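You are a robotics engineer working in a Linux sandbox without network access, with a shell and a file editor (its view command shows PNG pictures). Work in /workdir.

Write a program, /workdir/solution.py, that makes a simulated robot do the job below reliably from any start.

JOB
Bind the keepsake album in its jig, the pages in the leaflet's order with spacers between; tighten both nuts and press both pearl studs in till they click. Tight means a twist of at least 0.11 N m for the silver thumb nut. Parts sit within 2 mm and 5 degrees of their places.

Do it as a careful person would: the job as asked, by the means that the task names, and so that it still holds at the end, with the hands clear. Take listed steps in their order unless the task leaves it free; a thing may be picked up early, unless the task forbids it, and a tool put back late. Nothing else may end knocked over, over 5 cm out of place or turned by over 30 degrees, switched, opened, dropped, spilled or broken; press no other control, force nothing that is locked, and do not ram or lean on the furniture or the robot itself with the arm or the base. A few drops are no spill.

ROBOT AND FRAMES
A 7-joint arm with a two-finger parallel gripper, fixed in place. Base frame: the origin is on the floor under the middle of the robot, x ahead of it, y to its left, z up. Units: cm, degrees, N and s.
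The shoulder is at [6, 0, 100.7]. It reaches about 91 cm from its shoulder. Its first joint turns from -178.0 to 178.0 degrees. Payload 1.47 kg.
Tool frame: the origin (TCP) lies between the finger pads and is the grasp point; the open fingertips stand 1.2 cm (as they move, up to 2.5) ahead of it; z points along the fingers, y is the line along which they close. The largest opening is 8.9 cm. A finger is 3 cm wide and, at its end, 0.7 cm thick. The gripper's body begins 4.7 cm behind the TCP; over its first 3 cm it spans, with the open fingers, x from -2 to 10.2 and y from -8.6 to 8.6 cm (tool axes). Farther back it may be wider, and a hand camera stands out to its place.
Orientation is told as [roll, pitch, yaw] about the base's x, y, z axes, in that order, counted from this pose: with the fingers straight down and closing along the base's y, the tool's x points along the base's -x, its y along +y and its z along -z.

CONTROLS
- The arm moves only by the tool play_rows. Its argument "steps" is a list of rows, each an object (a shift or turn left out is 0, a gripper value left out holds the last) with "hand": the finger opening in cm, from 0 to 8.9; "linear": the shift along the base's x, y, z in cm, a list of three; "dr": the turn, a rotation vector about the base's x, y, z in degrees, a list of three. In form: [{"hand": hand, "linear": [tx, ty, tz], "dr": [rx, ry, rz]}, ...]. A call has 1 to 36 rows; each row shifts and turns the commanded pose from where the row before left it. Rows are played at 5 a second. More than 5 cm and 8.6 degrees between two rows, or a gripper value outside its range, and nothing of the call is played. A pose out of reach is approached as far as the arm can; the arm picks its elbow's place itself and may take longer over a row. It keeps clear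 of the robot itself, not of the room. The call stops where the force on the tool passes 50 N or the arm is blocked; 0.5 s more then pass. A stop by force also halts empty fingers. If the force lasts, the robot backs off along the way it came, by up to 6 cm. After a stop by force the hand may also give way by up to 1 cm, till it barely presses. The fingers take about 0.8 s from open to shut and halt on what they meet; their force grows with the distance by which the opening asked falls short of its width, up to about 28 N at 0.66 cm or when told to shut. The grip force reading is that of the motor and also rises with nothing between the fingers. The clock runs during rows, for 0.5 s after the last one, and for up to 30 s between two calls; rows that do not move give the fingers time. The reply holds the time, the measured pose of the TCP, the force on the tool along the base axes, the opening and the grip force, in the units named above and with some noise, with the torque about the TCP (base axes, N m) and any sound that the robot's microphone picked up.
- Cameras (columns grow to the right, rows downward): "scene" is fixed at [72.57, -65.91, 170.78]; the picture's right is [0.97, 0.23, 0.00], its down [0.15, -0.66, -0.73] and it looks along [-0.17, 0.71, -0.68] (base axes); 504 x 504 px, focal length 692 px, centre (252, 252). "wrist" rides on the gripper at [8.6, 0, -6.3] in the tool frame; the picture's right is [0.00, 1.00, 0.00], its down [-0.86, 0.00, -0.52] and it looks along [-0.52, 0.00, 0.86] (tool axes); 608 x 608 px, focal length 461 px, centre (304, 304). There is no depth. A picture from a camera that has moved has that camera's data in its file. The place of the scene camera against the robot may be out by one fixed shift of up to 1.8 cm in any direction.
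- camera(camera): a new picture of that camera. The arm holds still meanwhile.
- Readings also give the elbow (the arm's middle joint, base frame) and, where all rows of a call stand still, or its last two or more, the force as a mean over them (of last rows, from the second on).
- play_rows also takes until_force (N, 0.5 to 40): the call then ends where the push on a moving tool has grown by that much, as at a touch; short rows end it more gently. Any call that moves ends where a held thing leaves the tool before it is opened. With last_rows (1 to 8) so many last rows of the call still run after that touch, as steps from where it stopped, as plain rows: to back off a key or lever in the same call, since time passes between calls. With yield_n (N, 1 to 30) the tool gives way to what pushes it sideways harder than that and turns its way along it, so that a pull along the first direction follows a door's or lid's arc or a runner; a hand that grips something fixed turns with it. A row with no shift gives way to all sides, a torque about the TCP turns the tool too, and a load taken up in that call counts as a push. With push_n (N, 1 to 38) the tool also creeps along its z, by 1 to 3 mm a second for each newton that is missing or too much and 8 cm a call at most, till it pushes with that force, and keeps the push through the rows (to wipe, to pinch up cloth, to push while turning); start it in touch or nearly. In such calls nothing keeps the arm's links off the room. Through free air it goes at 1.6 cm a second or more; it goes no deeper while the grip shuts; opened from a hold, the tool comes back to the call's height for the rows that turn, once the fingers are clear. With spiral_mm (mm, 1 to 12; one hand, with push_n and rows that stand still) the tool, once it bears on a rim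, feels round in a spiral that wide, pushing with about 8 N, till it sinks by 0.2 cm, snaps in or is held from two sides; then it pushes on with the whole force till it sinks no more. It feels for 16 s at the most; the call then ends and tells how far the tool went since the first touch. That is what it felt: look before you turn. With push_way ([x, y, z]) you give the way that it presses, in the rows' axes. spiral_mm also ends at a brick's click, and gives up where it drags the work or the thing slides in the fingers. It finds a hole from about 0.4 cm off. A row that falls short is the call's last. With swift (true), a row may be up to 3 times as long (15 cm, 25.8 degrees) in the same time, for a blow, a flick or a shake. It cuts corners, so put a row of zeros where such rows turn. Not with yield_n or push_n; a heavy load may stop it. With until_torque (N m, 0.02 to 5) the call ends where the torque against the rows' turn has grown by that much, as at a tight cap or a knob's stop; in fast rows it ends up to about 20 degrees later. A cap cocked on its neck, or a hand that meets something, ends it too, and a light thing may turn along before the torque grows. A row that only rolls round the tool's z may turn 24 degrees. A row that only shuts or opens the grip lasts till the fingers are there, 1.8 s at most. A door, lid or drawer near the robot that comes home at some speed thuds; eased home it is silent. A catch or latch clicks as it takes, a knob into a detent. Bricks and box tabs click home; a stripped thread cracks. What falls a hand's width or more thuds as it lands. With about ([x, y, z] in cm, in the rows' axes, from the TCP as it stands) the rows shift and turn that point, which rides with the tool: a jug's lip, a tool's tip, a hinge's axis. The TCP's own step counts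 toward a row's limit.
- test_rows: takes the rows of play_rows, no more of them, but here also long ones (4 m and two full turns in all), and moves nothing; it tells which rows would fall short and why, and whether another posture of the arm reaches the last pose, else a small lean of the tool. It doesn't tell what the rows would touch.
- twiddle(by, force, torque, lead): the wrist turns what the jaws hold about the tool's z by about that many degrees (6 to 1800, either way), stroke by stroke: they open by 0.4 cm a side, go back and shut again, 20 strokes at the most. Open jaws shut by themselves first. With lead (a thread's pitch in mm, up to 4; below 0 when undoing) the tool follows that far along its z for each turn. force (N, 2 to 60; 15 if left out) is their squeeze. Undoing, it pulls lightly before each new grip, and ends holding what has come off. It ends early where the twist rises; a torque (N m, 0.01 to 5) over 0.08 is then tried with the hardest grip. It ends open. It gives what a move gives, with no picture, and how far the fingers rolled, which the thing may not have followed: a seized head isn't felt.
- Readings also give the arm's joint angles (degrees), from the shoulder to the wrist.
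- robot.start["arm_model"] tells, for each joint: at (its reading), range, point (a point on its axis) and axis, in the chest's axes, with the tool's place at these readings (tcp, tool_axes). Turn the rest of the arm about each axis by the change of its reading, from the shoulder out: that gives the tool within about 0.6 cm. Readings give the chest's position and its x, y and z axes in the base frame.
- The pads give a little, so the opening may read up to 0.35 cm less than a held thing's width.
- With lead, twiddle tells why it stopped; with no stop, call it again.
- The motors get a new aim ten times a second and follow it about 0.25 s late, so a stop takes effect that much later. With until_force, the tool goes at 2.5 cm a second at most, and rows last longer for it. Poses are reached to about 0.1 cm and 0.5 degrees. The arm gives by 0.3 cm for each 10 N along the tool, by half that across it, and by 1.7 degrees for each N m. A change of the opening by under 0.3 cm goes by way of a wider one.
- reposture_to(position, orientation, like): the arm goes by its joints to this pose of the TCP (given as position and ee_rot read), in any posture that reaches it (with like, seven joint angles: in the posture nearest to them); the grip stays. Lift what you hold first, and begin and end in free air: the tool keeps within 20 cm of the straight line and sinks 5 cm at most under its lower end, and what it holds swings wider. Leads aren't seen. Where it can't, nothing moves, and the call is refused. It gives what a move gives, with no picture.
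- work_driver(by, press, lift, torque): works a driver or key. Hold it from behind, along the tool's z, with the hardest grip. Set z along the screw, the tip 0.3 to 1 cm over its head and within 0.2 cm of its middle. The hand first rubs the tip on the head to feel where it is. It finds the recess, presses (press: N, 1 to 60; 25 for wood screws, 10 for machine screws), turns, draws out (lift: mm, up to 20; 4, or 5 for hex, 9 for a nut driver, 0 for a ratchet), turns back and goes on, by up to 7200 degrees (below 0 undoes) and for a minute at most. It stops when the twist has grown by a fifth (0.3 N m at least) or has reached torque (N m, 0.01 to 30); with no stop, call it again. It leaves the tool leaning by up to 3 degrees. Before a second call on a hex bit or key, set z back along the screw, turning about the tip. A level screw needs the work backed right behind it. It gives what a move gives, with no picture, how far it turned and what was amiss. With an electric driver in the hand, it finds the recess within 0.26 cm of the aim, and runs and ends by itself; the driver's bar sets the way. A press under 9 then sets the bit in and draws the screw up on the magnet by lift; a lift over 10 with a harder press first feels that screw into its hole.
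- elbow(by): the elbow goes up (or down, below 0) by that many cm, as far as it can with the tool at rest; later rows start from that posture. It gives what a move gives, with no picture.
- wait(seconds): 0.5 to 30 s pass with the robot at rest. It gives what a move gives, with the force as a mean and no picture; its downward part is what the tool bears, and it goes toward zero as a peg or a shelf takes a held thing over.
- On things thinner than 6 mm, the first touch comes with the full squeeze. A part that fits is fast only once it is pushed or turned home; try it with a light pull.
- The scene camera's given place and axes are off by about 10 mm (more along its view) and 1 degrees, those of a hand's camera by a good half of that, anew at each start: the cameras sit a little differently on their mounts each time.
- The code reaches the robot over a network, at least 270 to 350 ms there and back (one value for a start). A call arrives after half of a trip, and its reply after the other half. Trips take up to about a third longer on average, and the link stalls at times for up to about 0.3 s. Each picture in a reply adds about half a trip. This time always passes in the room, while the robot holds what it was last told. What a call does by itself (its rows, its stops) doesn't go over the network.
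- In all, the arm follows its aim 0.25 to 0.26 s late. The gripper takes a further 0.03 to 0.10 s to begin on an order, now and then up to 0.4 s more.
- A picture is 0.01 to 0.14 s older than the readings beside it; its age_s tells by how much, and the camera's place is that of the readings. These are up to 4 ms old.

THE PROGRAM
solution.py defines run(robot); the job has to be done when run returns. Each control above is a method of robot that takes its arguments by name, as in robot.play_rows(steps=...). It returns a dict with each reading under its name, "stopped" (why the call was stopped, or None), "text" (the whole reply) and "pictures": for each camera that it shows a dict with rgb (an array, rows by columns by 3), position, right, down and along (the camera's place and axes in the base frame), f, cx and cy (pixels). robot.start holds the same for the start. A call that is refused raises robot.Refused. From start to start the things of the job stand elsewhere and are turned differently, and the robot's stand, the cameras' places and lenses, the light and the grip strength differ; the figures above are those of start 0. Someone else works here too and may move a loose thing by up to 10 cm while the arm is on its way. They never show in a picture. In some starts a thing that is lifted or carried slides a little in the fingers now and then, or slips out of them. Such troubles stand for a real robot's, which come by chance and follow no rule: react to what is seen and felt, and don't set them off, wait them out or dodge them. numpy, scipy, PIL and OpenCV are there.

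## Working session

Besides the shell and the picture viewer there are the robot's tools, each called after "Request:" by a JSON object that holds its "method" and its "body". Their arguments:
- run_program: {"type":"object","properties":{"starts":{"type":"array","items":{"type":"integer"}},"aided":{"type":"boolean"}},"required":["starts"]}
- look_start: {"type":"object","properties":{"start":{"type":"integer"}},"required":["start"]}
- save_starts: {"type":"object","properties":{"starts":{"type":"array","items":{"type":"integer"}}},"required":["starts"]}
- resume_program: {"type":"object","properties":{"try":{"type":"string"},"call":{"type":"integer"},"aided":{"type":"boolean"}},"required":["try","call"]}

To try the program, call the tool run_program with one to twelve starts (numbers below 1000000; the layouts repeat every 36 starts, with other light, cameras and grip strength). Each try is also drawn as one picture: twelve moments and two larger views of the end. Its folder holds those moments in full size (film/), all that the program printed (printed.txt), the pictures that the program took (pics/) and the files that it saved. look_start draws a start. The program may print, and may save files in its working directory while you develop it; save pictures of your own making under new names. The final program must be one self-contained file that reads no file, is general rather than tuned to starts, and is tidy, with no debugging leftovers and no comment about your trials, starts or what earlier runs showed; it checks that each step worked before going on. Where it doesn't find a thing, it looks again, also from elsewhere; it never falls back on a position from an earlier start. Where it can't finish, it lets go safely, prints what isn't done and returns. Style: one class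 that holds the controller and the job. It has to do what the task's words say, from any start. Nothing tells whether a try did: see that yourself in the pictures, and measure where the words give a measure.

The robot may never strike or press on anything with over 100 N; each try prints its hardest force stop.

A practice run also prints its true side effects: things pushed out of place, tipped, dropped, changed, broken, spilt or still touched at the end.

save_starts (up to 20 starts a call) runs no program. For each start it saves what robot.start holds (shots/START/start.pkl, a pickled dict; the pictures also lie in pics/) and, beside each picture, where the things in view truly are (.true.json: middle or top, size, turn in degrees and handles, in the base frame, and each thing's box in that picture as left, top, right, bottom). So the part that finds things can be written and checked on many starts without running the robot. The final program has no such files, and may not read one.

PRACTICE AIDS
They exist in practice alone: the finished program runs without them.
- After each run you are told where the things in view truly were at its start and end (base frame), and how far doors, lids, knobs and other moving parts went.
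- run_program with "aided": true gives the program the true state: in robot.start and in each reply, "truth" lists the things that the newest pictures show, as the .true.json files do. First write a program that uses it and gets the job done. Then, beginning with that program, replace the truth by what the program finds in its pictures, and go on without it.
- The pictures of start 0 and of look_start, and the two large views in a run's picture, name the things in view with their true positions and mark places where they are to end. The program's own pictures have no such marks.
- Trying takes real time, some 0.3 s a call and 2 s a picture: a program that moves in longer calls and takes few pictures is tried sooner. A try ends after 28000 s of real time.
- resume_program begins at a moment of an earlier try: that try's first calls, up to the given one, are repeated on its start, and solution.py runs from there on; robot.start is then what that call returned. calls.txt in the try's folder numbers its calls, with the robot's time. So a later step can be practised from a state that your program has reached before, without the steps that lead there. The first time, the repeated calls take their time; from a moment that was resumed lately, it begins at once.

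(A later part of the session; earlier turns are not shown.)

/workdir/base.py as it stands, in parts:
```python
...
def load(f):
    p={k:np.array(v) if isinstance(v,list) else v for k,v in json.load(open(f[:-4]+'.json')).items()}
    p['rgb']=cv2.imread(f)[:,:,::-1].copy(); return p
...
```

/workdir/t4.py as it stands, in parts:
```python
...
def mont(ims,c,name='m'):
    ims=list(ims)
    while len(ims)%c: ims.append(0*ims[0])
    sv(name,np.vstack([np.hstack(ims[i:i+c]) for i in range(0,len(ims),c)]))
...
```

```bash
cd /workdir; cat src/38_rounds.py src/40_stock.py
```

```text
    # ---------------------------------------------------------------- finding nuts and studs

    @staticmethod
    def unhidden(kind, points, ray):
        """Which points of a round part its own body leaves in sight along a ray."""
        steps = points[:, None] + np.arange(0.1, 1.9, 0.12)[:, None] * ray
        radii, heights = kind.profile.T
        body = np.interp(steps[..., 2], 0.97 * heights + np.arange(len(heights)) * 1e-4, radii, 0, 0)
        return (length(steps[..., :2]) > body - 0.02).all(1)

    def contour(self, kind, ray):
        """Evenly spread points on a round part's rims and outline as seen along a ray, with normals."""
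        radius, height, outward, upward = kind.meridian.T
        cosine = -upward * ray[2] / np.maximum(outward * length(ray[:2]), 1e-9)
        grazed = np.tile((abs(cosine) < 1) & (outward > 0.1), 2)
        azimuth = np.arctan2(ray[1], ray[0]) + np.outer((-1, 1), np.arccos(np.clip(cosine, -1, 1))).ravel()
        spokes = np.c_[np.cos(azimuth), np.sin(azimuth), 0 * azimuth]
        radius, height, outward, upward = np.tile(kind.meridian, (2, 1)).T[..., None]
        points = np.r_[kind.rims, (radius * spokes + height * Z)[grazed]]
        normals = np.r_[unit(np.cross(np.cross(Z, kind.rims), ray)), (outward * spokes + upward * Z)[grazed]]
        seen = self.unhidden(kind, points, ray)
        points, normals = points[seen], normals[seen]
        crowded = np.tril(length(np.cross(points[:, None] - points, ray)) < 0.07, -1)
        keep = np.ones(len(points), bool)
        for index in np.flatnonzero(crowded.any(1)):
            keep[index] = not (crowded[index] & keep).any()
        return points[keep], normals[keep]

    def round_edges(self, view, kind, frame, reach):
        """Searches across a round part's contour for its edges; returns what plate_edges does."""
        eye = view.camera[:3, 3]
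        ray = unit(local(frame, eye))
        points, normals = self.contour(kind, ray)
        stride = length(frame[:3, 3] - eye) / view.focal / 2
        offsets = np.arange(-round(reach / stride) - 4, round(reach / stride) + 5) * stride
        lines = carry(frame, points[:, None] + normals[:, None] * offsets[:, None])
        slope = length(gaussian_filter1d(np.sqrt(self.sample(view, view.rgb, lines)), 1.2, 1, order=1))
        best = (slope * np.exp(-(offsets / reach) ** 2)).argmax(1)
        near = slope ** 4 * (abs(np.arange(len(offsets)) - best[:, None]) <= 3) + 1e-12
        seen = carry(frame, points + normals * (near @ offsets / near.sum(1))[:, None])
        planes = unit(np.cross(seen - eye, np.cross(ray, normals) @ frame[:3, :3].T))
        sides = (bearing(self.project(view, seen) - self.project(view, frame[:3, 3])) // 90 % 4).astype(int)
        found = slope[np.arange(len(points)), best] > 0.1
        usable = self.shown(view, lines[:, 3:-3]).all(1)
        return [column[usable] for column in (points, planes, 0 * points + eye, sides, 0.0 * sides, found)]

    def round_guesses(self, view, kind, place):
        """Poses of a round part near a place, scored by edges and by brass, the likeliest first."""
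        def pick(image, points):
            pixels = (self.project(view, points)[:, None] + shifts[:, None]).round().astype(int)
            return image[tuple(np.clip(pixels, 0, len(image) - 1).T[::-1])].T

        slopes = cv2.Sobel(view.colour, -1, 1, 0, scale=1 / 8) + 1j * cv2.Sobel(view.colour, -1, 0, 1, scale=1 / 8)
        grain = (slopes ** 2).sum(2) / ((abs(slopes) ** 2).sum(2) + 0.035 ** 2)
        brass = np.clip((-view.colour[..., 1] - 0.45) / 0.3, 0, 1) * view.clear
        scale, ray = view.focal / local(view.camera, place)[2], unit(view.camera[:3, 3] - place)
        shifts, guesses = lattice(*[np.arange(-7, 8) * max(1, round(0.07 * scale))] * 2), []
        for slant in range(0, 181, 12):
            own_ray = turn(Y * slant) @ Z
            rolls = np.linspace(0, 360, int(28 * own_ray[0]) + 1, endpoint=False)
            frames = [pose(turn(ray * roll) @ turn(swing(Z, ray)) @ turn(-Y * slant), place) for roll in rolls]
            points, normals = self.contour(kind, own_ray)
            skin = kind.skin[self.unhidden(kind, kind.skin, own_ray)]
            golden = (skin[:, 2] > kind.brass[0]) & (skin[:, 2] < kind.brass[1])
            points, beside, skin = (np.array([carry(frame, spots) for frame in frames])
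                                    for spots in (points, points + 0.1 * normals, skin))
            across = unit(self.project(view, beside) - self.project(view, points)) @ (1, -1j)
            edges = ((pick(grain, points) * across[:, None] ** 2).real - 0.3) * pick(view.clear, points)
            scores = edges.sum(2) + 40 * np.where(golden, pick(brass, skin) - 0.4, -pick(brass, skin)).mean(2)
            guesses += [(row.max(), moved(frame, view.camera[:3, :2] @ shifts[row.argmax()] / scale))
                        for row, frame in zip(scores, frames)]
        return sorted(guesses, key=lambda guess: -guess[0])

    def bare_table(self, view):
        """Marks the pixels that show the table top."""
        bare = (self.likeness(view.colour, TABLE_COLOUR, 0.05) * view.clear > 0.5) & (view.colour[..., 2] > 4)
        return cv2.morphologyEx(np.uint8(bare), cv2.MORPH_OPEN, np.ones((13, 13)))

    def small_things(self, view, around, radius):
        """The kinds and places of compact silver or brass spots around a point, the plainest first."""
        scale, plane, bare = 10, moved(self.jig, around - self.jig[:3, 3]), self.bare_table(view)
        if not bare.any():
            return []
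        free = cv2.fillConvexPoly(0 * view.clear, cv2.convexHull(cv2.findNonZero(bare)), 1)
        free *= cv2.erode(view.clear, np.ones((5, 5)))
        covered = any(part.kind is COVER and part.done for part in self.parts)
        for solid in self.fixtures["leaflet"] + ([] if covered else self.fixtures["jig"]) + [
                box(part.frame, *part.kind.spans) for part in self.parts if part.kind.flat and not part.done]:
            self.blank(view, free, solid)
        colour, free = (self.flatten(view, image, plane, (radius, radius), scale) for image in (view.colour, free))
        red, blue, light = cv2.split(colour)
        lines = [cv2.line(np.zeros((31, 31), np.uint8), (k, 0), (30 - k, 30), 1) for k in range(0, 30, 5)]
        lines += [line.T[::-1].copy() for line in lines]
        bluer, yellower, greyer = (
            np.min([cv2.morphologyEx(image, cv2.MORPH_TOPHAT, line) for line in lines], 0) * (free > 0.99)
            for image in (blue, -blue, -red))
        silver = np.clip(np.maximum(bluer - 0.02, greyer - 0.3) / 0.08, 0, 1) * (np.hypot(red, blue) < 0.16)
        brass = (np.clip((yellower - 0.03) / 0.12, 0, 1) * (blue + 0.55 * red < -0.16)
                 * (light > np.median(view.colour[bare > 0, 2]) - 0.75))
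        silver, brass = (cv2.GaussianBlur(image, (0, 0), 0.5 * scale) for image in (silver, brass))
        ground = sum(self.likeness(colour, *tone) for tone in ((TABLE_COLOUR, 0.07), (BROWN, 0.2), (COVER.colour, 0.3)))
        strength = (silver + brass) * (cv2.blur(ground, (45, 45)) > 0.3)
        peaks = np.argwhere((strength == cv2.dilate(strength, np.ones((19, 19)))) & (strength > 0.08))
        return [(STUD if brass[row, column] > 0.045 else NUT,
                 carry(plane, (column / scale - radius, row / scale - radius, 0)))
                for row, column in sorted(peaks, key=lambda peak: -strength[tuple(peak)])]

    def confirm_round(self, views, around):
        """The kind and pose of the nut or stud that two views show near a point, or None."""
        spots = [min((place for _, place in self.small_things(view, around, 5)), default=around,
                     key=lambda place: length(place - around)) for view in views]
        pairs = []
        for kind in (NUT, STUD):
            firsts, seconds = (self.round_guesses(view, kind, spot) for view, spot in zip(views, spots))
            axes = np.array([frame[:3, 2] for _, frame in seconds])
            for score, frame in firsts[:40]:
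                other_score, other = seconds[np.argmax(angle(axes, frame[:3, 2]) < 15)]
                pairs.append((score + other_score, kind, frame, other))
        for score, kind, *frames in sorted(pairs, key=lambda pair: -pair[0])[:3]:
            eyes = np.array([view.camera[:3, 3] for view in views])
            rays = unit(np.array([frame[:3, 3] for frame in frames]) - eyes)
            ranges = np.linalg.lstsq(rays.T * (1, -1), eyes[1] - eyes[0], rcond=None)[0]
            frame = pose(frames[0][:3, :3], (eyes + ranges[:, None] * rays).mean(0))
            frame, share = self.fit(views, kind, frame, (0.25, 0.15, 0.1), (0.1, 0.1, 9, 0, 0, 0))
            if score > 15 and share > 0.6 and 0.1 < frame[2, 3] - self.table < 7:
                return kind, frame
        return None

    # ---------------------------------------------------------------- taking stock

    def look_at(self, target, distance, leans=(31, 20, 40, 10, 50, 0, 60), pixel=(0, -20)):
        """A picture of a point from the first side that the hand can safely get to, or None."""
        obstacles, ahead = self.obstacles(), bearing(self.jig[:3, 0]) - 90
        for farther, lean, side in product((0, 5, 10), leans, (0, -30, 30, -60, 60)):
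            tool = self.looking(target, distance + farther, self.tool_axes(ahead + side, lean), pixel)
            if self.reaches(tool) and self.clearance(tool, WIDE_OPEN, obstacles) > 1.5:
                if self.travel(tool, WIDE_OPEN):
                    return self.snap()
        return None

    def read_leaflet(self):
        for distance, leans in ((46, (62, 56, 50)), (52, (56, 50, 44)), (40, (64, 58, 52))):
            view = self.look_at(carry(self.jig, (2, 16, 11)), distance, leans)
            sheet = view and self.spot_leaflet(view)
            order = sheet is not None and self.page_order(view, sheet)
            if order:
                self.fixtures["leaflet"] = [box(sheet, 21.1, (-15.6, 15), (-19, 0.2))]
                return order
        raise Unfinished("the leaflet could not be read")

    def loose(self, kind):
        return [part for part in self.parts if part.kind is kind and not part.done]

    def survey(self, wanted=None, aside=(0, 0)):
        """Looks over the table: all of it, or until a part of the wanted kind turns up."""
        for x, y, distance in SURVEY:
            if not self.loose(wanted):
                self.take_stock(carry(self.jig, (x + aside[0], y + aside[1], 0)), distance)

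    def take_stock(self, spot, distance=32):
        """Looks down on a spot and notes the parts, the rests and the bare table around it."""
        spot = np.r_[spot[:2], self.table]
        view = self.look_at(spot, distance)
        if view is None:
            return
        for kind in (SPACER, COVER, *PAGES):
            if kind is SPACER or not any(part.kind is kind and part.done for part in self.parts):
                for frame in self.spot_plates(view, kind, spot, 26):
                    if not self.threaded(kind, frame) and (kind is not SPACER or frame[2, 3] < self.table + 4):
                        self.enter(kind, frame, view)
        for kind, place in self.small_things(view, spot + 0.9 * Z, 26):
            self.enter(kind, pose(place=place), view)
        for rest, kinds in ((SPACER_REST, [SPACER]), (PAGE_REST, PAGES)):
            places = [part.frame[:3, 3] for kind in kinds for part in self.loose(kind)]
            if rest.name not in self.fixtures and len(places) > 3 and length(np.mean(places, 0) - spot) < 18:
                for frame in self.spot_plates(view, rest, np.mean(places, 0), 23)[:1]:
                    frame = pose(turn(Z * bearing(frame[:3, 0])), (*frame[:2, 3], self.table + 0.8))
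                    self.fixtures[rest.name] = [box(frame, *rest.spans)] + [
                        box(frame @ shift(x), 0.4, rest.width / 2, (0, 0.8)) for x in rest.rails]
        bare = self.flatten(view, self.bare_table(view), self.jig, MAP_HALF, MAP_SCALE)
        self.tabletop |= cv2.morphologyEx(bare, cv2.MORPH_CLOSE, np.ones((9, 9)))

    def threaded(self, kind, frame):
        """Whether a plate at this pose has both posts through its holes."""
        holes = local(self.album, carry(frame, [(x, y, 0) for x, y, _ in kind.holes[:2]]))
        return (length(np.c_[abs(holes[:, 0]) - POST_X, holes[:, 1] - POST_Y]) < 0.5).all()

    def enter(self, kind, frame, view):
        """Notes a part that was seen, unless it is known from a better view."""
        pixel = self.project(view, frame[:3, 3])
        seen = Record(kind=kind, frame=frame, doubt=length(pixel - view.centre), done=False, grip=None)
        for part in self.parts:
            apart = length(self.project(view, part.frame[:3, 3]) - pixel)
            if (part.kind is kind and not part.done and (kind is not SPACER or apart < 18) if kind.flat
                    else not part.kind.flat and apart < 20):
                if seen.doubt < part.doubt and not part.done:
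                    vars(part).update(vars(seen))
                return
        self.parts.append(seen)

    def lose(self, part):
        """Forgets where a part was, and looks for it around there."""
        self.parts = [other for other in self.parts if other is not part]
        self.take_stock(part.frame[:3, 3])

    def examine(self, part):
        """Takes a close look at a part, and tells whether it is there."""
        place, kind = part.frame[:3, 3], part.kind
        if kind.flat:
            view = self.look_at(place, 22)
            frame = view and self.confirm_plate([view], kind, part.frame)
        else:
            views = [self.look_at(place, 19, pixel=(aside, -60)) for aside in (-170, 170)]
            part.kind, frame = all(views) and self.confirm_round(views, place) or (kind, None)
        if frame is None:
            self.lose(part)
            return False
        part.frame, part.doubt = frame, 0
        return part.kind is kind

    def find(self, kind):
        """The handiest loose part of a kind; the table is searched again if none is known."""
        for aside in ((0, 0), (-5, 6), (5, -6)):
            self.survey(kind, aside)
        if not self.loose(kind):
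            raise Unfinished(f"no {kind.name} was found")
        return min(self.loose(kind), key=lambda part: length(part.frame[:3, 3] - SHOULDER))
```

```bash
cd /workdir; cat src/45_pick.py src/60_job.py; cat dev.py; cat solution.py
```

```text
    # ---------------------------------------------------------------- picking up

    def ease_to(self, goal, heights, touch=2.5):
        """Comes down on a pose by stages, making good the arm's lag; tells whether it was stopped."""
        return any(self.play([self.corrected(moved(goal, height * Z))], step=0.2, rest=2, until_force=touch)
                   for height in heights)

    def plate_pinches(self, part):
        """Ways to pinch a plate across its width, square to it or with the fingertips level."""
        kind, roll = part.kind, np.degrees(np.arcsin(part.frame[2, 1]))
        for slant, side in product((roll,) if kind is SPACER or abs(roll) < 3 else (0, roll), (0, 180)):
            stand = nudge(part.frame, (-slant, 0, 0, 0, 0, 0))
            slant = 0 if kind is SPACER else abs(slant)
            stand = nudge(stand, (0, 0, side, 0, 0, -kind.width / 2 * np.sin(np.radians(slant))))
            for lean in (0, 7, -7, 14, -14, 22, -22, 30, 38, 46, 54):
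                axes = self.tool_axes(0, lean)
                for offset, depth in product((0, 0.8, -0.8, 1.6, -1.6, 2.5, 3.5), (0.55, 0.45, 0.35, 0.28, 0.2, 0.14)):
                    tips = (offset, 0, FINGER_HALF_WIDTH * abs(axes[2, 0]) - depth)
                    yield (abs(lean) / 10 + 0.7 * abs(offset) + slant / 4 - 5 * depth, depth,
                           stand @ pose(axes, tips - self.fingertip(kind.width) * axes[:, 2]))

    def round_pinches(self, part):
        """Ways to pinch a nut or a stud across its axis, best those that let it be stood upright."""
        axis, bite = part.frame[:3, 2], 0.4 if part.kind is NUT else 0.24
        yaws = range(0, 360, 15) if abs(axis[2]) > 0.99 else bearing(axis) + np.array([0, 180])
        for yaw in yaws:
            pitch = bearing((turn(Z * -yaw) @ axis)[[2, 0]]) if axis[2] < 0.99 else 0
            for lean in {np.clip(pitch, -22, 56), -20, -10, 0, 10, 20, 30, 40, 48, 56}:
                askew = (lean - pitch + 180) % 360 - 180
                left = abs(askew - np.clip(askew, -22, 56))
                axes = self.tool_axes(yaw, lean)
                for offset, share in product((0, 0.5, -0.5, 0.9, -0.9, 1.15, -1.15), (1, 0.75, 0.5)):
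                    middle = (offset, 0, self.fingertip(part.kind.width) - share * bite)
                    yield (left / 4 + abs(askew) / 20 + abs(offset) - 3 * share, share * bite,
                           pose(axes, part.frame[:3, 3] - axes @ middle))

    def choose_pinch(self, part, suits):
        """The best pinch that is in reach and clear of other things, and whose grip suits."""
        obstacles, width = self.obstacles(part), part.kind.width
        ways = self.plate_pinches(part) if part.kind.flat else self.round_pinches(part)
        for _, depth, tool in sorted(ways, key=lambda way: way[0] + angle(way[2][:3, 1], self.tool[:3, 1]) / 300):
            grip, raised = np.linalg.inv(tool) @ part.frame, moved(tool, 3 * Z)
            if not (self.reaches(tool) and self.reaches(raised, 0.3)):
                continue
            for opening in (width + 1.2, width + 0.7):
                hand = self.hand_boxes(tool, opening)
                if (gap(hand[:6] + self.finger_boxes(tool, width), obstacles) > 0.05
                        and gap(hand[6:] + self.hand_boxes(raised, opening), obstacles) > 0.5):
                    if suits(grip):
                        return Record(tool=tool, opening=opening, depth=depth)
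                    break
        return None

    def pick(self, part, suits):
        """Picks a part up in a way that suits, after a last look from just above it.

        Returns None if there is no such way, else whether the part came along.
        """
        pinch = self.choose_pinch(part, suits)
        if pinch is None:
            return None
        hovers = (moved(pinch.tool, up * Z - back * pinch.tool[:3, 2]) for up, back in ((6, 0), (3, 3), (3, 0)))
        if not any(self.reaches(hover, 0.3) and self.travel(hover, pinch.opening) for hover in hovers):
            return None
        view = self.snap()
        if part.kind.flat:
            frame = self.confirm_plate([view], part.kind, part.frame)
        else:
            frame, share = self.fit([view], part.kind, part.frame, (0.2, 0.1), (1, 1, 9, 20, 20, 20))
            frame = part.frame if share > 0.5 and length(frame[:3, 3] - part.frame[:3, 3]) < 0.15 else None
        if frame is None:
            self.lose(part)
            return False
        part.frame, part.doubt, planned = frame, 0, pinch.tool
        pinch = self.choose_pinch(part, suits)
        if not pinch or length(turn_between(planned, pinch.tool)) > 25 or length((planned - pinch.tool)[:3, 3]) > 3:
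            return False
        return self.grip_at(part, pinch)

    def grip_at(self, part, pinch):
        """Comes down, shuts the fingers and lifts; tells whether the part came along."""
        self.play([moved(pinch.tool, 3 * Z), moved(pinch.tool, 1.6 * Z)], hand=pinch.opening, step=1.5, rest=2)
        if self.ease_to(pinch.tool, (1.0, 0)):
            self.play([moved(self.tool, 0.08 * Z)])
        if self.tool[2, 3] - pinch.tool[2, 3] < pinch.depth - 0.08:
            self.set_hand(max(0, part.kind.width - 1.5))
            self.held, part.grip = part, np.linalg.inv(self.tool) @ part.frame
        part.doubt = np.inf
        by_posts = gap([box(part.frame, *part.kind.spans)], self.fixtures["posts"]) < 0.3
        self.play([moved(self.aim, 0.6 * Z)], step=0.3, rest=0)
        self.play([moved(self.aim, (POST_TOP if by_posts else 2.4) * Z)], step=1.2)
        return self.holding()

    def holding(self):
        """Whether the part is still between the fingers; if not, it is taken to lie under them."""
        part = self.held
        if part and abs(self.reading["opening"] - part.kind.width + 0.15) > 0.1 * part.kind.width + 0.2:
            part.frame, self.held = self.tool @ part.grip, None
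            part.frame[2, 3] = min(part.frame[2, 3], self.table + 1.5)
            self.set_hand(part.kind.width + 0.7)
        return self.held is not None

    def measure_grip(self):
        """Finds how the held part lies in the fingers; tells whether it could."""
        part, view = self.held, self.snap()
        guess = self.tool @ part.grip
        if part.kind.flat:
            stiffness = (2 if part.kind is SPACER else 0.1, 0.05, 0, 0, 0, 0)
            fits = (self.fit([view], part.kind, guess @ shift(slip), (0.8, 0.5, 0.25, 0.12), stiffness)
                    for slip in (0, 1, -1, 2, -2))
        else:
            guesses = [guess] + [frame for _, frame in self.round_guesses(view, part.kind, guess[:3, 3])[:2]]
            fits = (self.fit([view], part.kind, self.squared(frame), (0.2, 0.12, 0.08), (9, 0.3, 9, 9, 9, 9))
                    for frame in guesses)
        for frame, share in fits:
            if share > 0.65:
                part.grip = np.linalg.inv(self.tool) @ frame
                return True
        return False

    def squared(self, frame):
        """A round part's pose with its axis square to the fingers' closing, which is then its y."""
        closing = self.tool[:3, 1]
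        across = unit(np.cross(closing, frame[:3, 2]))
        return pose(np.c_[across, closing, np.cross(across, closing)], frame[:3, 3])

    # ---------------------------------------------------------------- putting down

    def let_go(self, rise=5.0):
        part, self.held = self.held, None
        part.frame = self.tool @ part.grip
        self.set_hand(min(self.reading["opening"], part.kind.width) + 0.85)
        self.play([moved(self.aim, 1.0 * Z), moved(self.aim, rise * Z)], step=1.5, rest=2)

    def on_table(self, points):
        cells = ((local(self.jig, points)[:, :2] + MAP_HALF) * MAP_SCALE).round().astype(int)
        return self.tabletop[tuple(np.clip(cells[:, ::-1], 0, np.subtract(self.tabletop.shape, 1)).T)].all()

    def put_down(self):
        """Sets the held part on free table, as nearly upright as the hand allows, for a better grip."""
        part, obstacles = self.held, self.obstacles()
        kind, (x, _, z) = part.kind, part.grip[:3, 2]
        pitch = bearing(np.array([-z, x]))
        lean, ahead = np.clip(pitch, -21, 56), bearing(self.jig[:3, 0])
        next_leans = (0,) if abs(pitch - lean) < 20 else (0, 54)
        body = corners(box(np.eye(4), *kind.spans)) if kind.flat else np.r_[kind.rims, kind.skin]
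        spots = lattice(range(-12, 52, 2), range(-16, 9, 2), range(-210, 31, 30))
        for x, y, side in sorted(spots, key=lambda spot: length((spot - (0, -10, -60)) * (1, 1, 0.04))):
            place, tool = carry(self.jig, (x, y, 0)), pose(self.tool_axes(ahead + side, lean))
            fingers = np.concatenate([corners(solid) for solid in self.finger_boxes(tool, kind.width)])
            points = carry(tool @ part.grip, body)
            tool[:3, 3] = place - (*(tool @ part.grip)[:2, 3], np.r_[points, fingers][:, 2].min() - 0.06)
            room = box(pose(turn(Z * (ahead + side)), place), kind.spans[0] + 1.5, kind.width / 2 + 2, (0, 2))
            later = [pose(axes, place + Z - self.fingertip(kind.width) * axes[:, 2] + axes[2, 0] * Z)
                     for axes in (self.tool_axes(ahead + side, other) for other in next_leans)]
            if (self.on_table(corners(room)) and gap([room], obstacles[1:]) > 0 and all(
                    self.reaches(other) and self.reaches(moved(other, 6 * Z))
                    and gap(self.hand_boxes(other, kind.width + 1.2), obstacles[1:]) > 1 for other in [tool] + later)):
                if self.travel(moved(tool, 3 * Z)) and self.holding():
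                    self.ease_to(tool, (0.8, 0))
                    self.let_go()
                return
        raise Unfinished(f"there was no room to put the {kind.name} down")

    def fetch(self, kind, suits):
        """Gets a part of this kind into the fingers with a grip that suits, shifting it first if need be."""
        for _ in range(16):
            part = self.find(kind)
            if (part.doubt == np.inf or part.doubt and not kind.flat) and not self.examine(part):
                continue
            picked = self.pick(part, suits)
            if picked:
                return part
            if picked is None and (not part.doubt or self.examine(part)):
                picked = self.pick(part, lambda grip: True)
                if picked:
                    self.measure_grip()
                    self.put_down()
                elif picked is None:
                    self.drag(part)
        raise Unfinished(f"a {kind.name} could not be picked up")

    # ---------------------------------------------------------------- the stack

    def release_height(self, seat, grip, kind):
        """How far over its seat a plate must be let go for the fingers to stay clear, or None."""
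        if abs(grip[1, 2]) > 0.12:
            return None
        obstacles = self.obstacles()
        for height in np.arange(0.05, min(0.9, self.table + POST_TOP - seat[2, 3] - 0.25), 0.05):
            tool = moved(seat @ np.linalg.inv(grip), height * Z)
            if not (self.reaches(tool) and self.reaches(moved(tool, 6 * Z), 0.3)):
                return None
            if gap(self.hand_boxes(tool, kind.width + 0.7) + self.finger_boxes(tool, kind.width), obstacles) > 0.1:
                return height
        return None

    def thread_plate(self, seat):
        """Lowers the held plate over the posts and lets it go just over its seat; tells whether it did."""
        part = self.held
        entry = moved(seat, (self.table + POST_TOP + part.kind.size[2] - seat[2, 3]) * Z)
        for aside in ((0, 0), (0, 0), (0.15, 0), (-0.15, 0), (0, 0.15), (0, -0.15)):
            above = moved(entry @ np.linalg.inv(part.grip), 1.6 * Z)
            if not (self.travel(above) and self.holding() and self.measure_grip()):
                return False
            height = self.release_height(seat, part.grip, part.kind)
            if height is None:
                return False
            if not self.ease_to(entry @ shift(*aside) @ np.linalg.inv(part.grip), (1.0, 0.6, 0.25, -0.5), 8):
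                tool = moved(seat @ np.linalg.inv(part.grip), height * Z)
                self.ease_to(tool, np.linspace(self.tool[2, 3] - tool[2, 3], 0, 3)[1:], 8)
                if self.holding():
                    self.let_go()
                return True
            self.play([moved(self.aim, 1.8 * Z)], step=0.6)
            if not self.holding():
                return False
        return False

    def seated(self, kind, seat):
        """The pose of a plate that lies flat on the stack with the posts through it, or None."""
        for pixel in ((0, -170), (90, -60)):
            view = self.look_at(seat[:3, 3], 20, pixel=pixel)
            if view and length(self.face_colour(view, kind, seat)[:2] - kind.colour) < 0.22:
                frame, share = self.fit([view], kind, seat, (0.5, 0.3, 0.15), (2 if kind is SPACER else 0.1, 0.1, 0, 0, 0, 0))
                self.dbg = (share, self.dbg, local(seat, frame[:3, 3]), turn_between(seat, frame))
                if (share > 0.55 and self.threaded(kind, frame) and abs(frame[2, 3] - seat[2, 3]) < 0.45
                        and angle(frame[:3, 2], Z) < 5):
                    return frame
        return None

    def stack(self, kind, top):
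        """Puts the next plate on the posts, with its upper face at that height."""
        for _ in range(5):
            seat = self.album @ shift(0, POST_Y if kind is SPACER else 0, top)
            part = self.fetch(kind, lambda grip: self.release_height(seat, grip, kind) is not None)
            self.thread_plate(seat)
            if self.holding():
                self.put_down()
                continue
            frame = self.seated(kind, seat)
            if frame is not None:
                if kind is not SPACER:
                    self.note_album(frame)
                part.frame, part.done = self.album @ shift(0, POST_Y if kind is SPACER else 0, top), True
                return
        raise Unfinished(f"a {kind.name} would not go onto the posts")

    # ---------------------------------------------------------------- nuts and studs

    @staticmethod
    def in_line(grip):
        """Whether a round part is held upright on the tool's axis."""
        return abs(grip[0, 3]) < 0.15 and angle(grip[:3, 2], -Z) < 6

    def measure_cover(self):
        """The front cover's pose on the stack."""
        cover = next(part for part in self.parts if part.kind is COVER and part.done)
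        views = [self.look_at(cover.frame[:3, 3], 19, pixel=(aside, -60)) for aside in (-130, 130)]
        frame, share = self.fit([view for view in views if view], COVER, cover.frame, (0.5, 0.3, 0.15))
        if share < 0.5:
            raise Unfinished("the front cover is not in its place")
        cover.frame = frame
        self.note_album(frame)
        return frame

    def bring(self, kind, hole, yaw):
        """Brings a round part upright to just over a point; returns the tool pose that puts its foot there."""
        for _ in range(5):
            part = self.fetch(kind, self.in_line)
            tool = pose(self.tool_axes(yaw), hole + 3 * Z)
            if self.travel(tool) and self.holding() and self.measure_grip() and self.in_line(part.grip):
                return moved(tool, hole - carry(tool @ part.grip, (0, 0, kind.spans[2][0])))
            if self.holding():
                self.put_down()
        raise Unfinished(f"a {kind.name} could not be held upright")
import sys, pickle, copy; sys.path.insert(0,'/workdir')
from main import *
np.set_printoptions(precision=2,suppress=True,linewidth=220)
class Dev(AlbumBinder):
    verbose=True
    def play(s,path,**k):
        r=super().play(path,**k); l=s.reading
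        if s.verbose:
            g=path[-1] if len(path) else s.tool
            print('  play',s.tool[:3,3],'err',s.tool[:3,3]-g[:3,3],turn_between(g,s.tool).round(1),r or '','F',l['ft_force'],'o',l['opening'],l['grasp_force'],l['t'])
        return r
    def snap(s):
        r=s.robot.camera(camera='wrist'); v=s.hand_view(r['pictures']['wrist']); s.n=getattr(s,'n',0)+1; s.truth=r.get('truth',[])
        pickle.dump(dict(truth=s.truth,f=v.focal,centre=v.centre,parts=[(p.kind.name,p.frame,p.done) for p in s.parts],held=s.held and (s.held.kind.name,s.held.grip),rgb=v.rgb.astype(np.uint8),tool=v.tool,opening=s.reading['opening'],mount=s.mount,jig=s.jig,tint=s.tint,fixtures=s.fixtures),open(f'v{s.n:03d}.pkl','wb')); return v
def loadview(f):
    d=pickle.load(open(f,'rb')); b=AlbumBinder(Record(start=dict(ee_rot=[0,0,0],position=[0,0,0],opening=d['opening'],stopped=None)))
    b.tool=d['tool']; b.mount=d['mount']; b.jig=d['jig']; b.tint=d['tint']; b.fixtures=d.get('fixtures',{})
    if b.jig is not None: b.table=b.jig[2,3]
    b.truth=d.get('truth',[]); b.parts=[Record(kind=KINDS[n],frame=F,done=dn,doubt=0,grip=None) for n,F,dn in d.get('parts',[])]; b.d=d
    cx,cy=d.get('centre',np.array([303.5,303.5]))+0.5
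    return b,b.hand_view(dict(rgb=d['rgb'],f=d.get('f',460.7),cx=cx,cy=cy))
def sv(n,im): cv2.imwrite(f'/workdir/v/{n}.png',np.clip(im,0,255).astype(np.uint8)[:,:,::-1])
def quickstart(c):
    c.verbose=False; c.find_jig(); print('cal',c.jig[:3,3],bearing(c.jig[:3,0]),(np.linalg.inv(CAMERA_MOUNT)@c.mount)[:3,3])

def desc(F,J=None):
    if J is not None: F=np.linalg.inv(J)@F
    return f"{F[:3,3]} yaw {bearing(F[:3,0]):.1f} tilt {(F[:3,:3].T@swing(Z,F[:3,2]))[:2].round(1)}"
KINDS={k.name:k for k in list(globals().values())+PAGES if isinstance(k,Record) and hasattr(k,'name')}
def save(c,name):
    """keep the controller's state, to go on with resume_program"""
    d={k:v for k,v in vars(c).items() if k not in('robot','reading')}
    pickle.dump(d,open(name+'.state','wb')); print('SAVED',name,'t',c.reading['t'])
def restore(robot,path):
    r=robot.wait(seconds=0.5); c=Dev(Record(start=r)); c.robot=robot; d=pickle.load(open('/workdir/runs/'+path+'.state','rb')); vars(c).update(d)
    for p in c.parts: p.kind=KINDS[p.kind.name]
    c.note(r,d['aim']); return c
def extra(r):
    keys=('t:','position','ee_rot','ft_force','wrist_torque','opening','grasp_force','joint angles','elbow','chest','mean force')
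    return ' | '.join(l for l in r['text'].split('\n') if not l.startswith(keys))
def tr(r,name):
    return [(t['centre'],t['yaw'],t['tilt']) for t in r.get('truth',[]) if name in t['name']]

def _wrap(name,show):
    base=getattr(AlbumBinder,name)
    def f(s,*a,**k):
        r=base(s,*a,**k)
        try: m=show(s,r,*a,**k)
        except Exception as e: m='ERR '+repr(e)
        if m is not None: print(f"{s.reading['t']:.0f} v{getattr(s,'n',0)} {name}:",m)
        return r
    setattr(Dev,name,f)
def gd(g): return f"{g[:3,3]} pitch {bearing(np.array([-g[2,2],g[0,2]])):.1f} roll {np.degrees(np.arcsin(g[1,2])):.1f}"
def lean_of(T): return f"lean {angle(T[:3,2],-Z):.0f} yaw {bearing(T[:3,1])-90:.0f}"
_wrap('examine',lambda s,r,p:f"{r} {p.kind.name} {desc(p.frame,s.jig)}")
_wrap('lose',lambda s,r,p:f"{p.kind.name} was {local(s.jig,p.frame[:3,3])} now {[local(s.jig,q.frame[:3,3]).round(1).tolist() for q in s.loose(p.kind)]}")
_wrap('grip_at',lambda s,r,p,k:f"{r} {p.kind.name} {desc(p.frame,s.jig)} {lean_of(k.tool)} d{k.depth:.2f} o{s.reading['opening']} {gd(p.grip) if p.grip is not None else ''}")
_wrap('measure_grip',lambda s,r:f"{r} {gd(s.held.grip)} {s.dbg}")
_wrap('pick',lambda s,r,p,f:None if r else f"{r} {p.kind.name} {desc(p.frame,s.jig)}")
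_wrap('put_down',lambda s,r:f"{local(s.jig,s.tool[:3,3])} {lean_of(s.tool)}")
_wrap('seated',lambda s,r,k,seat:f"{r is not None} {k.name} {s.dbg}")
_wrap('follow',lambda s,r,p,o=None:None if r else f"FAILED path {p and len(p)} {s.reading['stopped']} {np.round(s.reading['joint angles'])}")
_wrap('ease_to',lambda s,r,g,h,t=2.5:f"stopped at {local(s.jig,s.tool[:3,3])-local(s.jig,g[:3,3])} F {s.reading['ft_force']} {s.reading['stopped'][:40]}" if r else None)
import sys; sys.path.insert(0,'/workdir')
from dev import *
def run(robot):
    c=restore(robot,'012_start34/l4.8'); c.verbose=False; c.n=100; J=c.jig; c.tabletop=0; c.note_album(J)
    for p in c.parts:
        if p.kind is COVER: p.frame=J@shift(0,0,4.9); p.done=True
    c.held=None
    c.survey(); print([(p.kind.name,local(J,p.frame[:3,3]).round(1).tolist()) for p in c.parts if not p.done])
    for side in (-1,1):
        C=c.measure_cover(); print('cover',desc(C,J))
        hole=carry(C,(side*POST_X,POST_Y,0)); hole[2]=c.table+POST_TOP
        tool=c.bring(NUT,hole,bearing(J[:3,0])); part=c.held
        c.ease_to(tool,(0.8,0.4,0.15,-0.6),3)
        for i in range(5):
            r=c.note(robot.twiddle(by=1800,force=15,torque=0.17,lead=0.8)); print(r['t'],local(J,(c.tool@part.grip)[:3,3]),r['joint angles'][6],r['stopped'],extra(r)[:260])
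            if 'twist' in r['text']: break
        c.let_go(); part.done=True; part.frame=C@shift(side*POST_X,POST_Y,0.65)
    C=c.measure_cover(); print('cover',desc(C,J)); c.note(robot.wait(seconds=0.5)); save(c,'nuts')
    hole=carry(C,(-STUD_X,STUD_Y,0))
    tool=c.bring(STUD,hole,bearing(J[:3,0])-90); c.note(robot.wait(seconds=0.5),c.aim); c.goal=tool; save(c,'stud')
```

```bash
cd /workdir; ls runs; cat runs/022_start34/printed.txt | cut -c1-400 | head -60; ls runs/022_start34
```

```text
003_start0
004_start0
005_start5
006_start2
007_start34
007_start8
008_start0
010_start14
010_start16
010_start8
011_start16
012_start34
013_start34
014_start34
015_start34
016_start34
017_start34
018_start34
019_start100
019_start103
019_start104
019_start72
019_start73
019_start77
019_start80
019_start82
019_start86
019_start87
019_start88
019_start98
020_start72
021_start72
022_start34
[('thumb nut', [-1.0, 6.5, 0.9]), ('pearl stud', [-23.9, 14.3, 0.9]), ('pearl stud', [-30.2, -7.7, 0.9]), ('pearl stud', [-1.2, 2.9, 0.9]), ('thumb nut', [-6.8, -0.0, 0.9]), ('thumb nut', [-5.8, -15.9, 0.9]), ('pearl stud', [4.1, 2.9, 0.9]), ('pearl stud', [6.9, 3.0, 0.9]), ('thumb nut', [6.8, -0.0, 0.9]), ('pearl stud', [-4.2, 3.0, 0.9]), ('pearl stud', [-6.9, 3.3, 0.9]), ('pearl stud', [-6.9, -2
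cover [-0.08 -0.    4.94] yaw -0.0 tilt [ 0. -0.]
564 v109 examine: True thumb nut [ -5.82 -15.92   0.65] yaw 14.5 tilt [-1.7 -2.2]
591 v110 grip_at: False thumb nut [ -5.69 -15.89   1.5 ] yaw 14.5 tilt [-1.7 -2.2] lean 0 yaw -165 d0.40 o2.41 [0.04 0.09 2.11] pitch -0.2 roll -2.8
591 v110 pick: False thumb nut [ -5.69 -15.89   1.5 ] yaw 14.5 tilt [-1.7 -2.2]
616 v113 lose: thumb nut was [ -5.69 -15.89   1.5 ] now [[-1.0, 6.5, 0.9], [-6.8, -0.0, 0.9], [6.8, -0.0, 0.9], [2.2, -15.4, 0.9]]
616 v113 examine: False thumb nut [ -5.69 -15.89   1.5 ] yaw 14.5 tilt [-1.7 -2.2]
626 v115 examine: True thumb nut [  2.13 -15.42   0.68] yaw -15.2 tilt [5.7 1.1]
647 v116 grip_at: True thumb nut [  2.13 -15.42   0.68] yaw -15.2 tilt [5.7 1.1] lean 0 yaw -105 d0.40 o1.72 [ 0.08 -0.04  2.03] pitch -4.9 roll -3.3
651 v117 measure_grip: True [0.11 0.   1.98] pitch -0.8 roll -0.0 (array([1.  , 1.  , 0.77, 1.  ]), np.float64(0.0))
660 v117 ease_to: stopped at [-0.04 -0.01  0.12] F [-0.3, -0.4, 1.0] stopped in row 2: the force on the tool 
680.7 [-3.07  1.83  6.54] 10.0 the grip shut on nothing fingers rolled: 290.0 | strokes: 2 | stopped: the grip shut on nothing
700.3 [-3.2   1.82  6.54] 10.4 the grip shut on nothing fingers rolled: 180.0 | strokes: 2 | stopped: the grip shut on nothing
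702.7 [-3.2   1.82  6.54] 10.4 the jaws are shut, and hold nothing fingers rolled: 0.0 | strokes: 0 | stopped: the jaws are shut, and hold nothing
705.0 [-3.2   1.82  6.54] 10.4 the jaws are shut, and hold nothing fingers rolled: 0.0 | strokes: 0 | stopped: the jaws are shut, and hold nothing
707.5 [-3.2   1.82  6.53] 10.4 the jaws are shut, and hold nothing fingers rolled: 0.0 | strokes: 0 | stopped: the jaws are shut, and hold nothing
cover [-0.06  0.03  4.89] yaw 0.1 tilt [-0. -0.]
746 v122 lose: thumb nut was [-6.8 -0.   0.9] now [[-1.0, 6.5, 0.9], [6.8, -0.0, 0.9], [-3.4, -1.0, 0.9], [-6.9, 0.1, 0.9]]
746 v122 examine: False thumb nut [-6.8  0.   0.9] yaw 45.0 tilt [0. 0.]
771 v125 lose: thumb nut was [-3.4 -1.   0.9] now [[-1.0, 6.5, 0.9], [6.8, -0.0, 0.9], [-6.9, 0.1, 0.9], [-4.1, -0.9, 0.9]]
771 v125 examine: False thumb nut [-3.4 -1.   0.9] yaw 45.0 tilt [0. 0.]
795 v128 lose: thumb nut was [-4.1 -0.9  0.9] now [[-1.0, 6.5, 0.9], [6.8, -0.0, 0.9], [-6.9, 0.1, 0.9], [-4.0, -0.9, 0.9]]
795 v128 examine: False thumb nut [-4.1 -0.9  0.9] yaw 45.0 tilt [0. 0.]
819 v131 lose: thumb nut was [-4.  -0.9  0.9] now [[-1.0, 6.5, 0.9], [6.8, -0.0, 0.9], [-6.9, 0.1, 0.9], [-4.0, -0.9, 0.9]]
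819 v131 examine: False thumb nut [-4.  -0.9  0.9] yaw 45.0 tilt [0. 0.]
842 v134 lose: thumb nut was [-4.  -0.9  0.9] now [[-1.0, 6.5, 0.9], [6.8, -0.0, 0.9], [-6.9, 0.1, 0.9], [-4.0, -0.9, 0.9]]
842 v134 examine: False thumb nut [-4.  -0.9  0.9] yaw 45.0 tilt [0. 0.]
866 v137 lose: thumb nut was [-4.  -0.9  0.9] now [[-1.0, 6.5, 0.9], [6.8, -0.0, 0.9], [-6.9, 0.1, 0.9], [-4.0, -0.9, 0.9]]
866 v137 examine: False thumb nut [-4.  -0.9  0.9] yaw 45.0 tilt [0. 0.]
888 v140 lose: thumb nut was [-4.  -0.9  0.9] now [[-1.0, 6.5, 0.9], [6.8, -0.0, 0.9], [-6.9, 0.1, 0.9], [-4.0, -0.8, 0.9]]
888 v140 examine: False thumb nut [-4.  -0.9  0.9] yaw 45.0 tilt [0. 0.]
911 v143 lose: thumb nut was [-4.  -0.8  0.9] now [[-1.0, 6.5, 0.9], [6.8, -0.0, 0.9], [-6.9, 0.1, 0.9], [-4.0, -0.9, 0.9]]
911 v143 examine: False thumb nut [-4.  -0.8  0.9] yaw 45.0 tilt [0. 0.]
934 v146 lose: thumb nut was [-4.  -0.9  0.9] now [[-1.0, 6.5, 0.9], [6.8, -0.0, 0.9], [-6.9, 0.1, 0.9], [-4.0, -0.9, 0.9]]
934 v146 examine: False thumb nut [-4.  -0.9  0.9] yaw 45.0 tilt [0. 0.]
957 v149 lose: thumb nut was [-4.  -0.9  0.9] now [[-1.0, 6.5, 0.9], [6.8, -0.0, 0.9], [-6.9, 0.1, 0.9], [-4.0, -0.9, 0.9]]
957 v149 examine: False thumb nut [-4.  -0.9  0.9] yaw 45.0 tilt [0. 0.]
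980 v152 lose: thumb nut was [-4.  -0.9  0.9] now [[-1.0, 6.5, 0.9], [6.8, -0.0, 0.9], [-6.9, 0.1, 0.9], [-3.9, -0.8, 0.9]]
980 v152 examine: False thumb nut [-4.  -0.9  0.9] yaw 45.0 tilt [0. 0.]
1004 v155 lose: thumb nut was [-3.9 -0.8  0.9] now [[-1.0, 6.5, 0.9], [6.8, -0.0, 0.9], [-6.9, 0.1, 0.9], [-4.0, -0.8, 0.9]]
1004 v155 examine: False thumb nut [-3.9 -0.8  0.9] yaw 45.0 tilt [0. 0.]
1026 v158 lose: thumb nut was [-4.  -0.8  0.9] now [[-1.0, 6.5, 0.9], [6.8, -0.0, 0.9], [-6.9, 0.1, 0.9], [-4.0, -0.9, 0.9]]
1026 v158 examine: False thumb nut [-4.  -0.8  0.9] yaw 45.0 tilt [0. 0.]
1049 v161 lose: thumb nut was [-4.  -0.9  0.9] now [[-1.0, 6.5, 0.9], [6.8, -0.0, 0.9], [-6.9, 0.1, 0.9], [-4.0, -0.8, 0.9]]
1049 v161 examine: False thumb nut [-4.  -0.9  0.9] yaw 45.0 tilt [0. 0.]
1072 v164 lose: thumb nut was [-4.  -0.8  0.9] now [[-1.0, 6.5, 0.9], [6.8, -0.0, 0.9], [-6.9, 0.1, 0.9], [-4.0, -0.9, 0.9]]
1072 v164 examine: False thumb nut [-4.  -0.8  0.9] yaw 45.0 tilt [0. 0.]
1095 v167 lose: thumb nut was [-4.  -0.9  0.9] now [[-1.0, 6.5, 0.9], [6.8, -0.0, 0.9], [-6.9, 0.1, 0.9], [-4.1, -0.9, 0.9]]
1095 v167 examine: False thumb nut [-4.  -0.9  0.9] yaw 45.0 tilt [0. 0.]
Traceback (most recent call last):
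  File "solution.py", line 12, in run
    tool=c.bring(NUT,hole,bearing(J[:3,0])); part=c.held
  File "/workdir/main.py", line 1197, in bring
    part = self.fetch(kind, self.in_line)
  File "/workdir/main.py", line 1108, in fetch
    raise Unfinished(f"a {kind.name} could not be picked up")
calls.txt
film
film.png
pics
printed.txt
solution.py
v101.pkl
v102.pkl
v103.pkl
v104.pkl
v105.pkl
v106.pkl
v107.pkl
v108.pkl
v109.pkl
v110.pkl
v111.pkl
v112.pkl
v113.pkl
v114.pkl
v115.pkl
v116.pkl
v117.pkl
v118.pkl
v119.pkl
v120.pkl
v121.pkl
v122.pkl
v123.pkl
v124.pkl
v125.pkl
v126.pkl
v127.pkl
v128.pkl
v129.pkl
v130.pkl
v131.pkl
v132.pkl
v133.pkl
v134.pkl
v135.pkl
v136.pkl
v137.pkl
v138.pkl
v139.pkl
v140.pkl
v141.pkl
v142.pkl
v143.pkl
v144.pkl
v145.pkl
v146.pkl
v147.pkl
v148.pkl
v149.pkl
v150.pkl
v151.pkl
v152.pkl
v153.pkl
v154.pkl
v155.pkl
v156.pkl
v157.pkl
v158.pkl
v159.pkl
v160.pkl
v161.pkl
v162.pkl
v163.pkl
v164.pkl
v165.pkl
v166.pkl
v167.pkl
```

```bash
cd /workdir; cat t4.py; cat t9.py; cat t8.py; cat truth.py; cat tab2.py
```

```text
from dev import *
import glob
ims=[]
def crop(f,p,r=2.5,n=300):
    b,v=loadview(f); q=b.project(v,np.array(p,float)); d=length(v.camera[:3,3]-p); w=r*460/d
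    M=np.array([[2*w/n,0,q[0]-w],[0,2*w/n,q[1]-w]]); im=cv2.warpAffine(v.rgb,M,(n,n),flags=cv2.INTER_CUBIC|cv2.WARP_INVERSE_MAP)
    cv2.putText(im,f"{f[5:8]} {f[-7:-4]} d{d:.0f} e{angle(v.camera[:3,3]-p,Z):.0f}",(4,14),0,0.5,(255,0,0),1); return im
def mont(ims,c,name='m'):
    ims=list(ims)
    while len(ims)%c: ims.append(0*ims[0])
    sv(name,np.vstack([np.hstack(ims[i:i+c]) for i in range(0,len(ims),c)]))
if __name__=='__main__':
    from truth import things
    for n in (9,10,11,12): ims.append(crop(f'runs/008_start0/v{n:03d}.pkl',(53.1,20.7,74.8) if n<11 else (30.5,48.7,75.3)))
    for s in (8,14,16):
        for f in sorted(glob.glob(f'runs/010_start{s}/v*.pkl'))[-5:]:
            b,v=loadview(f)
            for t in things(s):
                if t['size'][0]<2 and b.shown(v,np.array([t['centre']]))[0] and (t['tilt'] or s==8): ims.append(crop(f,t['centre']))
    for n in range(101,107): ims.append(crop(f'runs/014_start34/v{n:03d}.pkl',(39.32,16.17,74.55)))
    mont(ims,5)
from t4 import *
import glob
def over(b,v,kind,F,r=1.5,n=300):
    p=F[:3,3]; q=b.project(v,p); w=r*460/length(v.camera[:3,3]-p)
    M=np.array([[2*w/n,0,q[0]-w],[0,2*w/n,q[1]-w]]); im=cv2.warpAffine(v.rgb,M,(n,n),flags=cv2.INTER_CUBIC|cv2.WARP_INVERSE_MAP)
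    pts,_=b.contour(kind,unit(local(F,v.camera[:3,3])))
    for x in (b.project(v,carry(F,pts))-M[:,2])/M[0,0]: cv2.circle(im,tuple((x*16).astype(int)),20,(0,255,255) if kind is STUD else (255,0,0),-1,cv2.LINE_AA,4)
    return im
if __name__=='__main__':
  ims=[]
  for s,i in ((87,21),(80,23),(87,20),(86,20),(72,21),(73,21)):
    V=[loadview(f) for f in sorted(glob.glob(f'runs/019_start{s}/v{i}*.pkl'))]; b,v=V[0]; V=[x[1] for x in V]
    t=min([t for t in b.truth if t['size'][0]<2.2],key=lambda t:length(b.project(v,np.array(t['centre']))-v.centre)); p=np.array(t['centre'])
    kind=NUT if t['name'][0]=='s' else STUD
    F=b.round_guesses(V[1],kind,p)[0][1]
    F,q=b.fit(V,kind,F,(0.3,0.2,0.12,0.08),(.1,.1,9,0,0,0)); print(s,t['tilt'],F[:3,3]-p,angle(F[:3,2],Z),q)
    ims+=[over(b,v,kind,F) for v in V]
  mont(ims,6)
from t4 import *
import glob,time
from multiprocessing import Pool
def one(g):
    fs=sorted(glob.glob(g+'*.pkl'))[-3:]
    if len(fs)<2: return None
    V=[loadview(f) for f in fs]; b,v=V[0]
    t=min([t for t in b.truth if t['size'][0]<2.2],key=lambda t:length(b.project(v,np.array(t['centre']))-v.centre)); p=np.array(t['centre'])
    t0=time.time(); r=b.confirm_round([V[0][1],V[-1][1]],np.r_[p[:2]+0.3,74.9])
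    if r is None: return f"{g[14:]} NONE"
    e=r[1][:3,3]-p-(0,0,0.1 if r[0] is NUT else 0); dt=angle(r[1][:3,2],Z)-t['tilt']
    return f"{g[14:]} {r[0].name} {e} {dt:.0f} {time.time()-t0:.0f}s" if length(e)>.15 or abs(dt)>5 or (r[0] is NUT)!=(t['name'][0]=='s') else '.'
if __name__=='__main__':
    print(' | '.join(r for r in Pool(2).map(one,sorted({f[:-5] for f in glob.glob('runs/019_start*/v2*.pkl')})) if r))
import json, numpy as np, pickle
def things(s):
    th={}
    for c in ('scene','wrist'):
        for t in json.load(open(f'/workdir/shots/{s}/pics/000_{c}.true.json'))['things']:
            th.setdefault((t['name'],tuple(t['centre'])),t)
    return list(th.values())
from dev import *
from truth import things
import pickle
JJ={}
for s in range(36):
    st=pickle.load(open(f'shots/{s}/start.pkl','rb')); b=AlbumBinder(Record(start=st))
    J=b.spot_jig(b.view_of(st['pictures']['scene'])); J[2,3]=74; JJ[s]=J
    th=things(s); o=f"{s:2d} J({J[0,3]:.0f},{J[1,3]:.0f},{bearing(J[:3,0]):.0f}) "
    for n,c in (('front cover','C'),('silver thumb nut','N'),('pearl stud','S')):
        for t in th:
            if t['name']==n:
                p=local(J,t['centre']); r=length((np.array(t['centre'])-SHOULDER)[:2])
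                o+=f"{c}({p[0]:.0f},{p[1]:.0f},{p[2]:.1f}"+(f" t{t['tilt']}" if t['tilt'] else '')+(f" y{t['yaw']-bearing(J[:3,0]):.0f}" if c=='C' else '')+f" r{r:.0f}) "
    print(o)
pickle.dump(JJ,open('JJ.pkl','wb'))
```

```bash
cd /workdir; sed -n 1,200p runs/022_start34/calls.txt | cut -c1-220 | sed -n 45,100p; cat > t11.py <<'E'
from t4 import *
import sys
def full(run,ns,c=3,size=450):
    ims=[]
    for n in ns:
        d=pickle.load(open(f'runs/{run}/v{n:03d}.pkl','rb')); im=cv2.resize(d['rgb'],(size,size),interpolation=cv2.INTER_AREA); cv2.putText(im,str(n),(4,16),0,0.6,(255,0,0),2); ims.append(im)
    mont(ims,c)
if __name__=='__main__':
    full(sys.argv[1],[int(a) for a in sys.argv[2].split(',')],int(sys.argv[3]) if len(sys.argv)>3 else 3,int(sys.argv[4]) if len(sys.argv)>4 else 450)
E
python t11.py 022_start34 116,117,118,119 2 608
```

```text
45 100.3 s play_rows
46 103.5 s play_rows
47 105.5 s play_rows
48 107.6 s play_rows
49 107.9 s camera
50 114.1 s play_rows
51 114.4 s camera
52 116.9 s play_rows
53 119.0 s play_rows
54 121.4 s play_rows
55 123.3 s play_rows
56 124.5 s play_rows
57 126.2 s play_rows
58 131.2 s play_rows
59 131.5 s camera
60 133.8 s play_rows
61 135.7 s play_rows
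62 137.4 s play_rows
63 139.5 s play_rows
64 142.5 s play_rows
65 145.6 s play_rows
66 147.2 s play_rows
67 149.2 s play_rows
68 149.5 s camera
69 153.0 s play_rows
70 153.3 s camera
71 155.4 s play_rows
72 157.5 s play_rows
73 159.9 s play_rows
74 161.8 s play_rows
75 163.0 s play_rows
76 164.7 s play_rows
77 167.9 s play_rows
78 168.2 s camera
79 170.5 s play_rows
80 172.4 s play_rows
81 174.1 s play_rows
82 176.2 s play_rows
83 179.1 s play_rows
84 182.0 s play_rows
85 183.6 s play_rows
86 185.7 s play_rows
87 186.0 s camera
88 190.2 s play_rows
89 190.5 s camera
90 192.7 s play_rows
91 194.9 s play_rows
92 197.2 s play_rows
93 199.0 s play_rows
94 200.2 s play_rows
95 201.9 s play_rows
96 205.3 s play_rows
97 205.6 s camera
98 207.9 s play_rows
99 209.8 s play_rows
100 211.4 s play_rows
```

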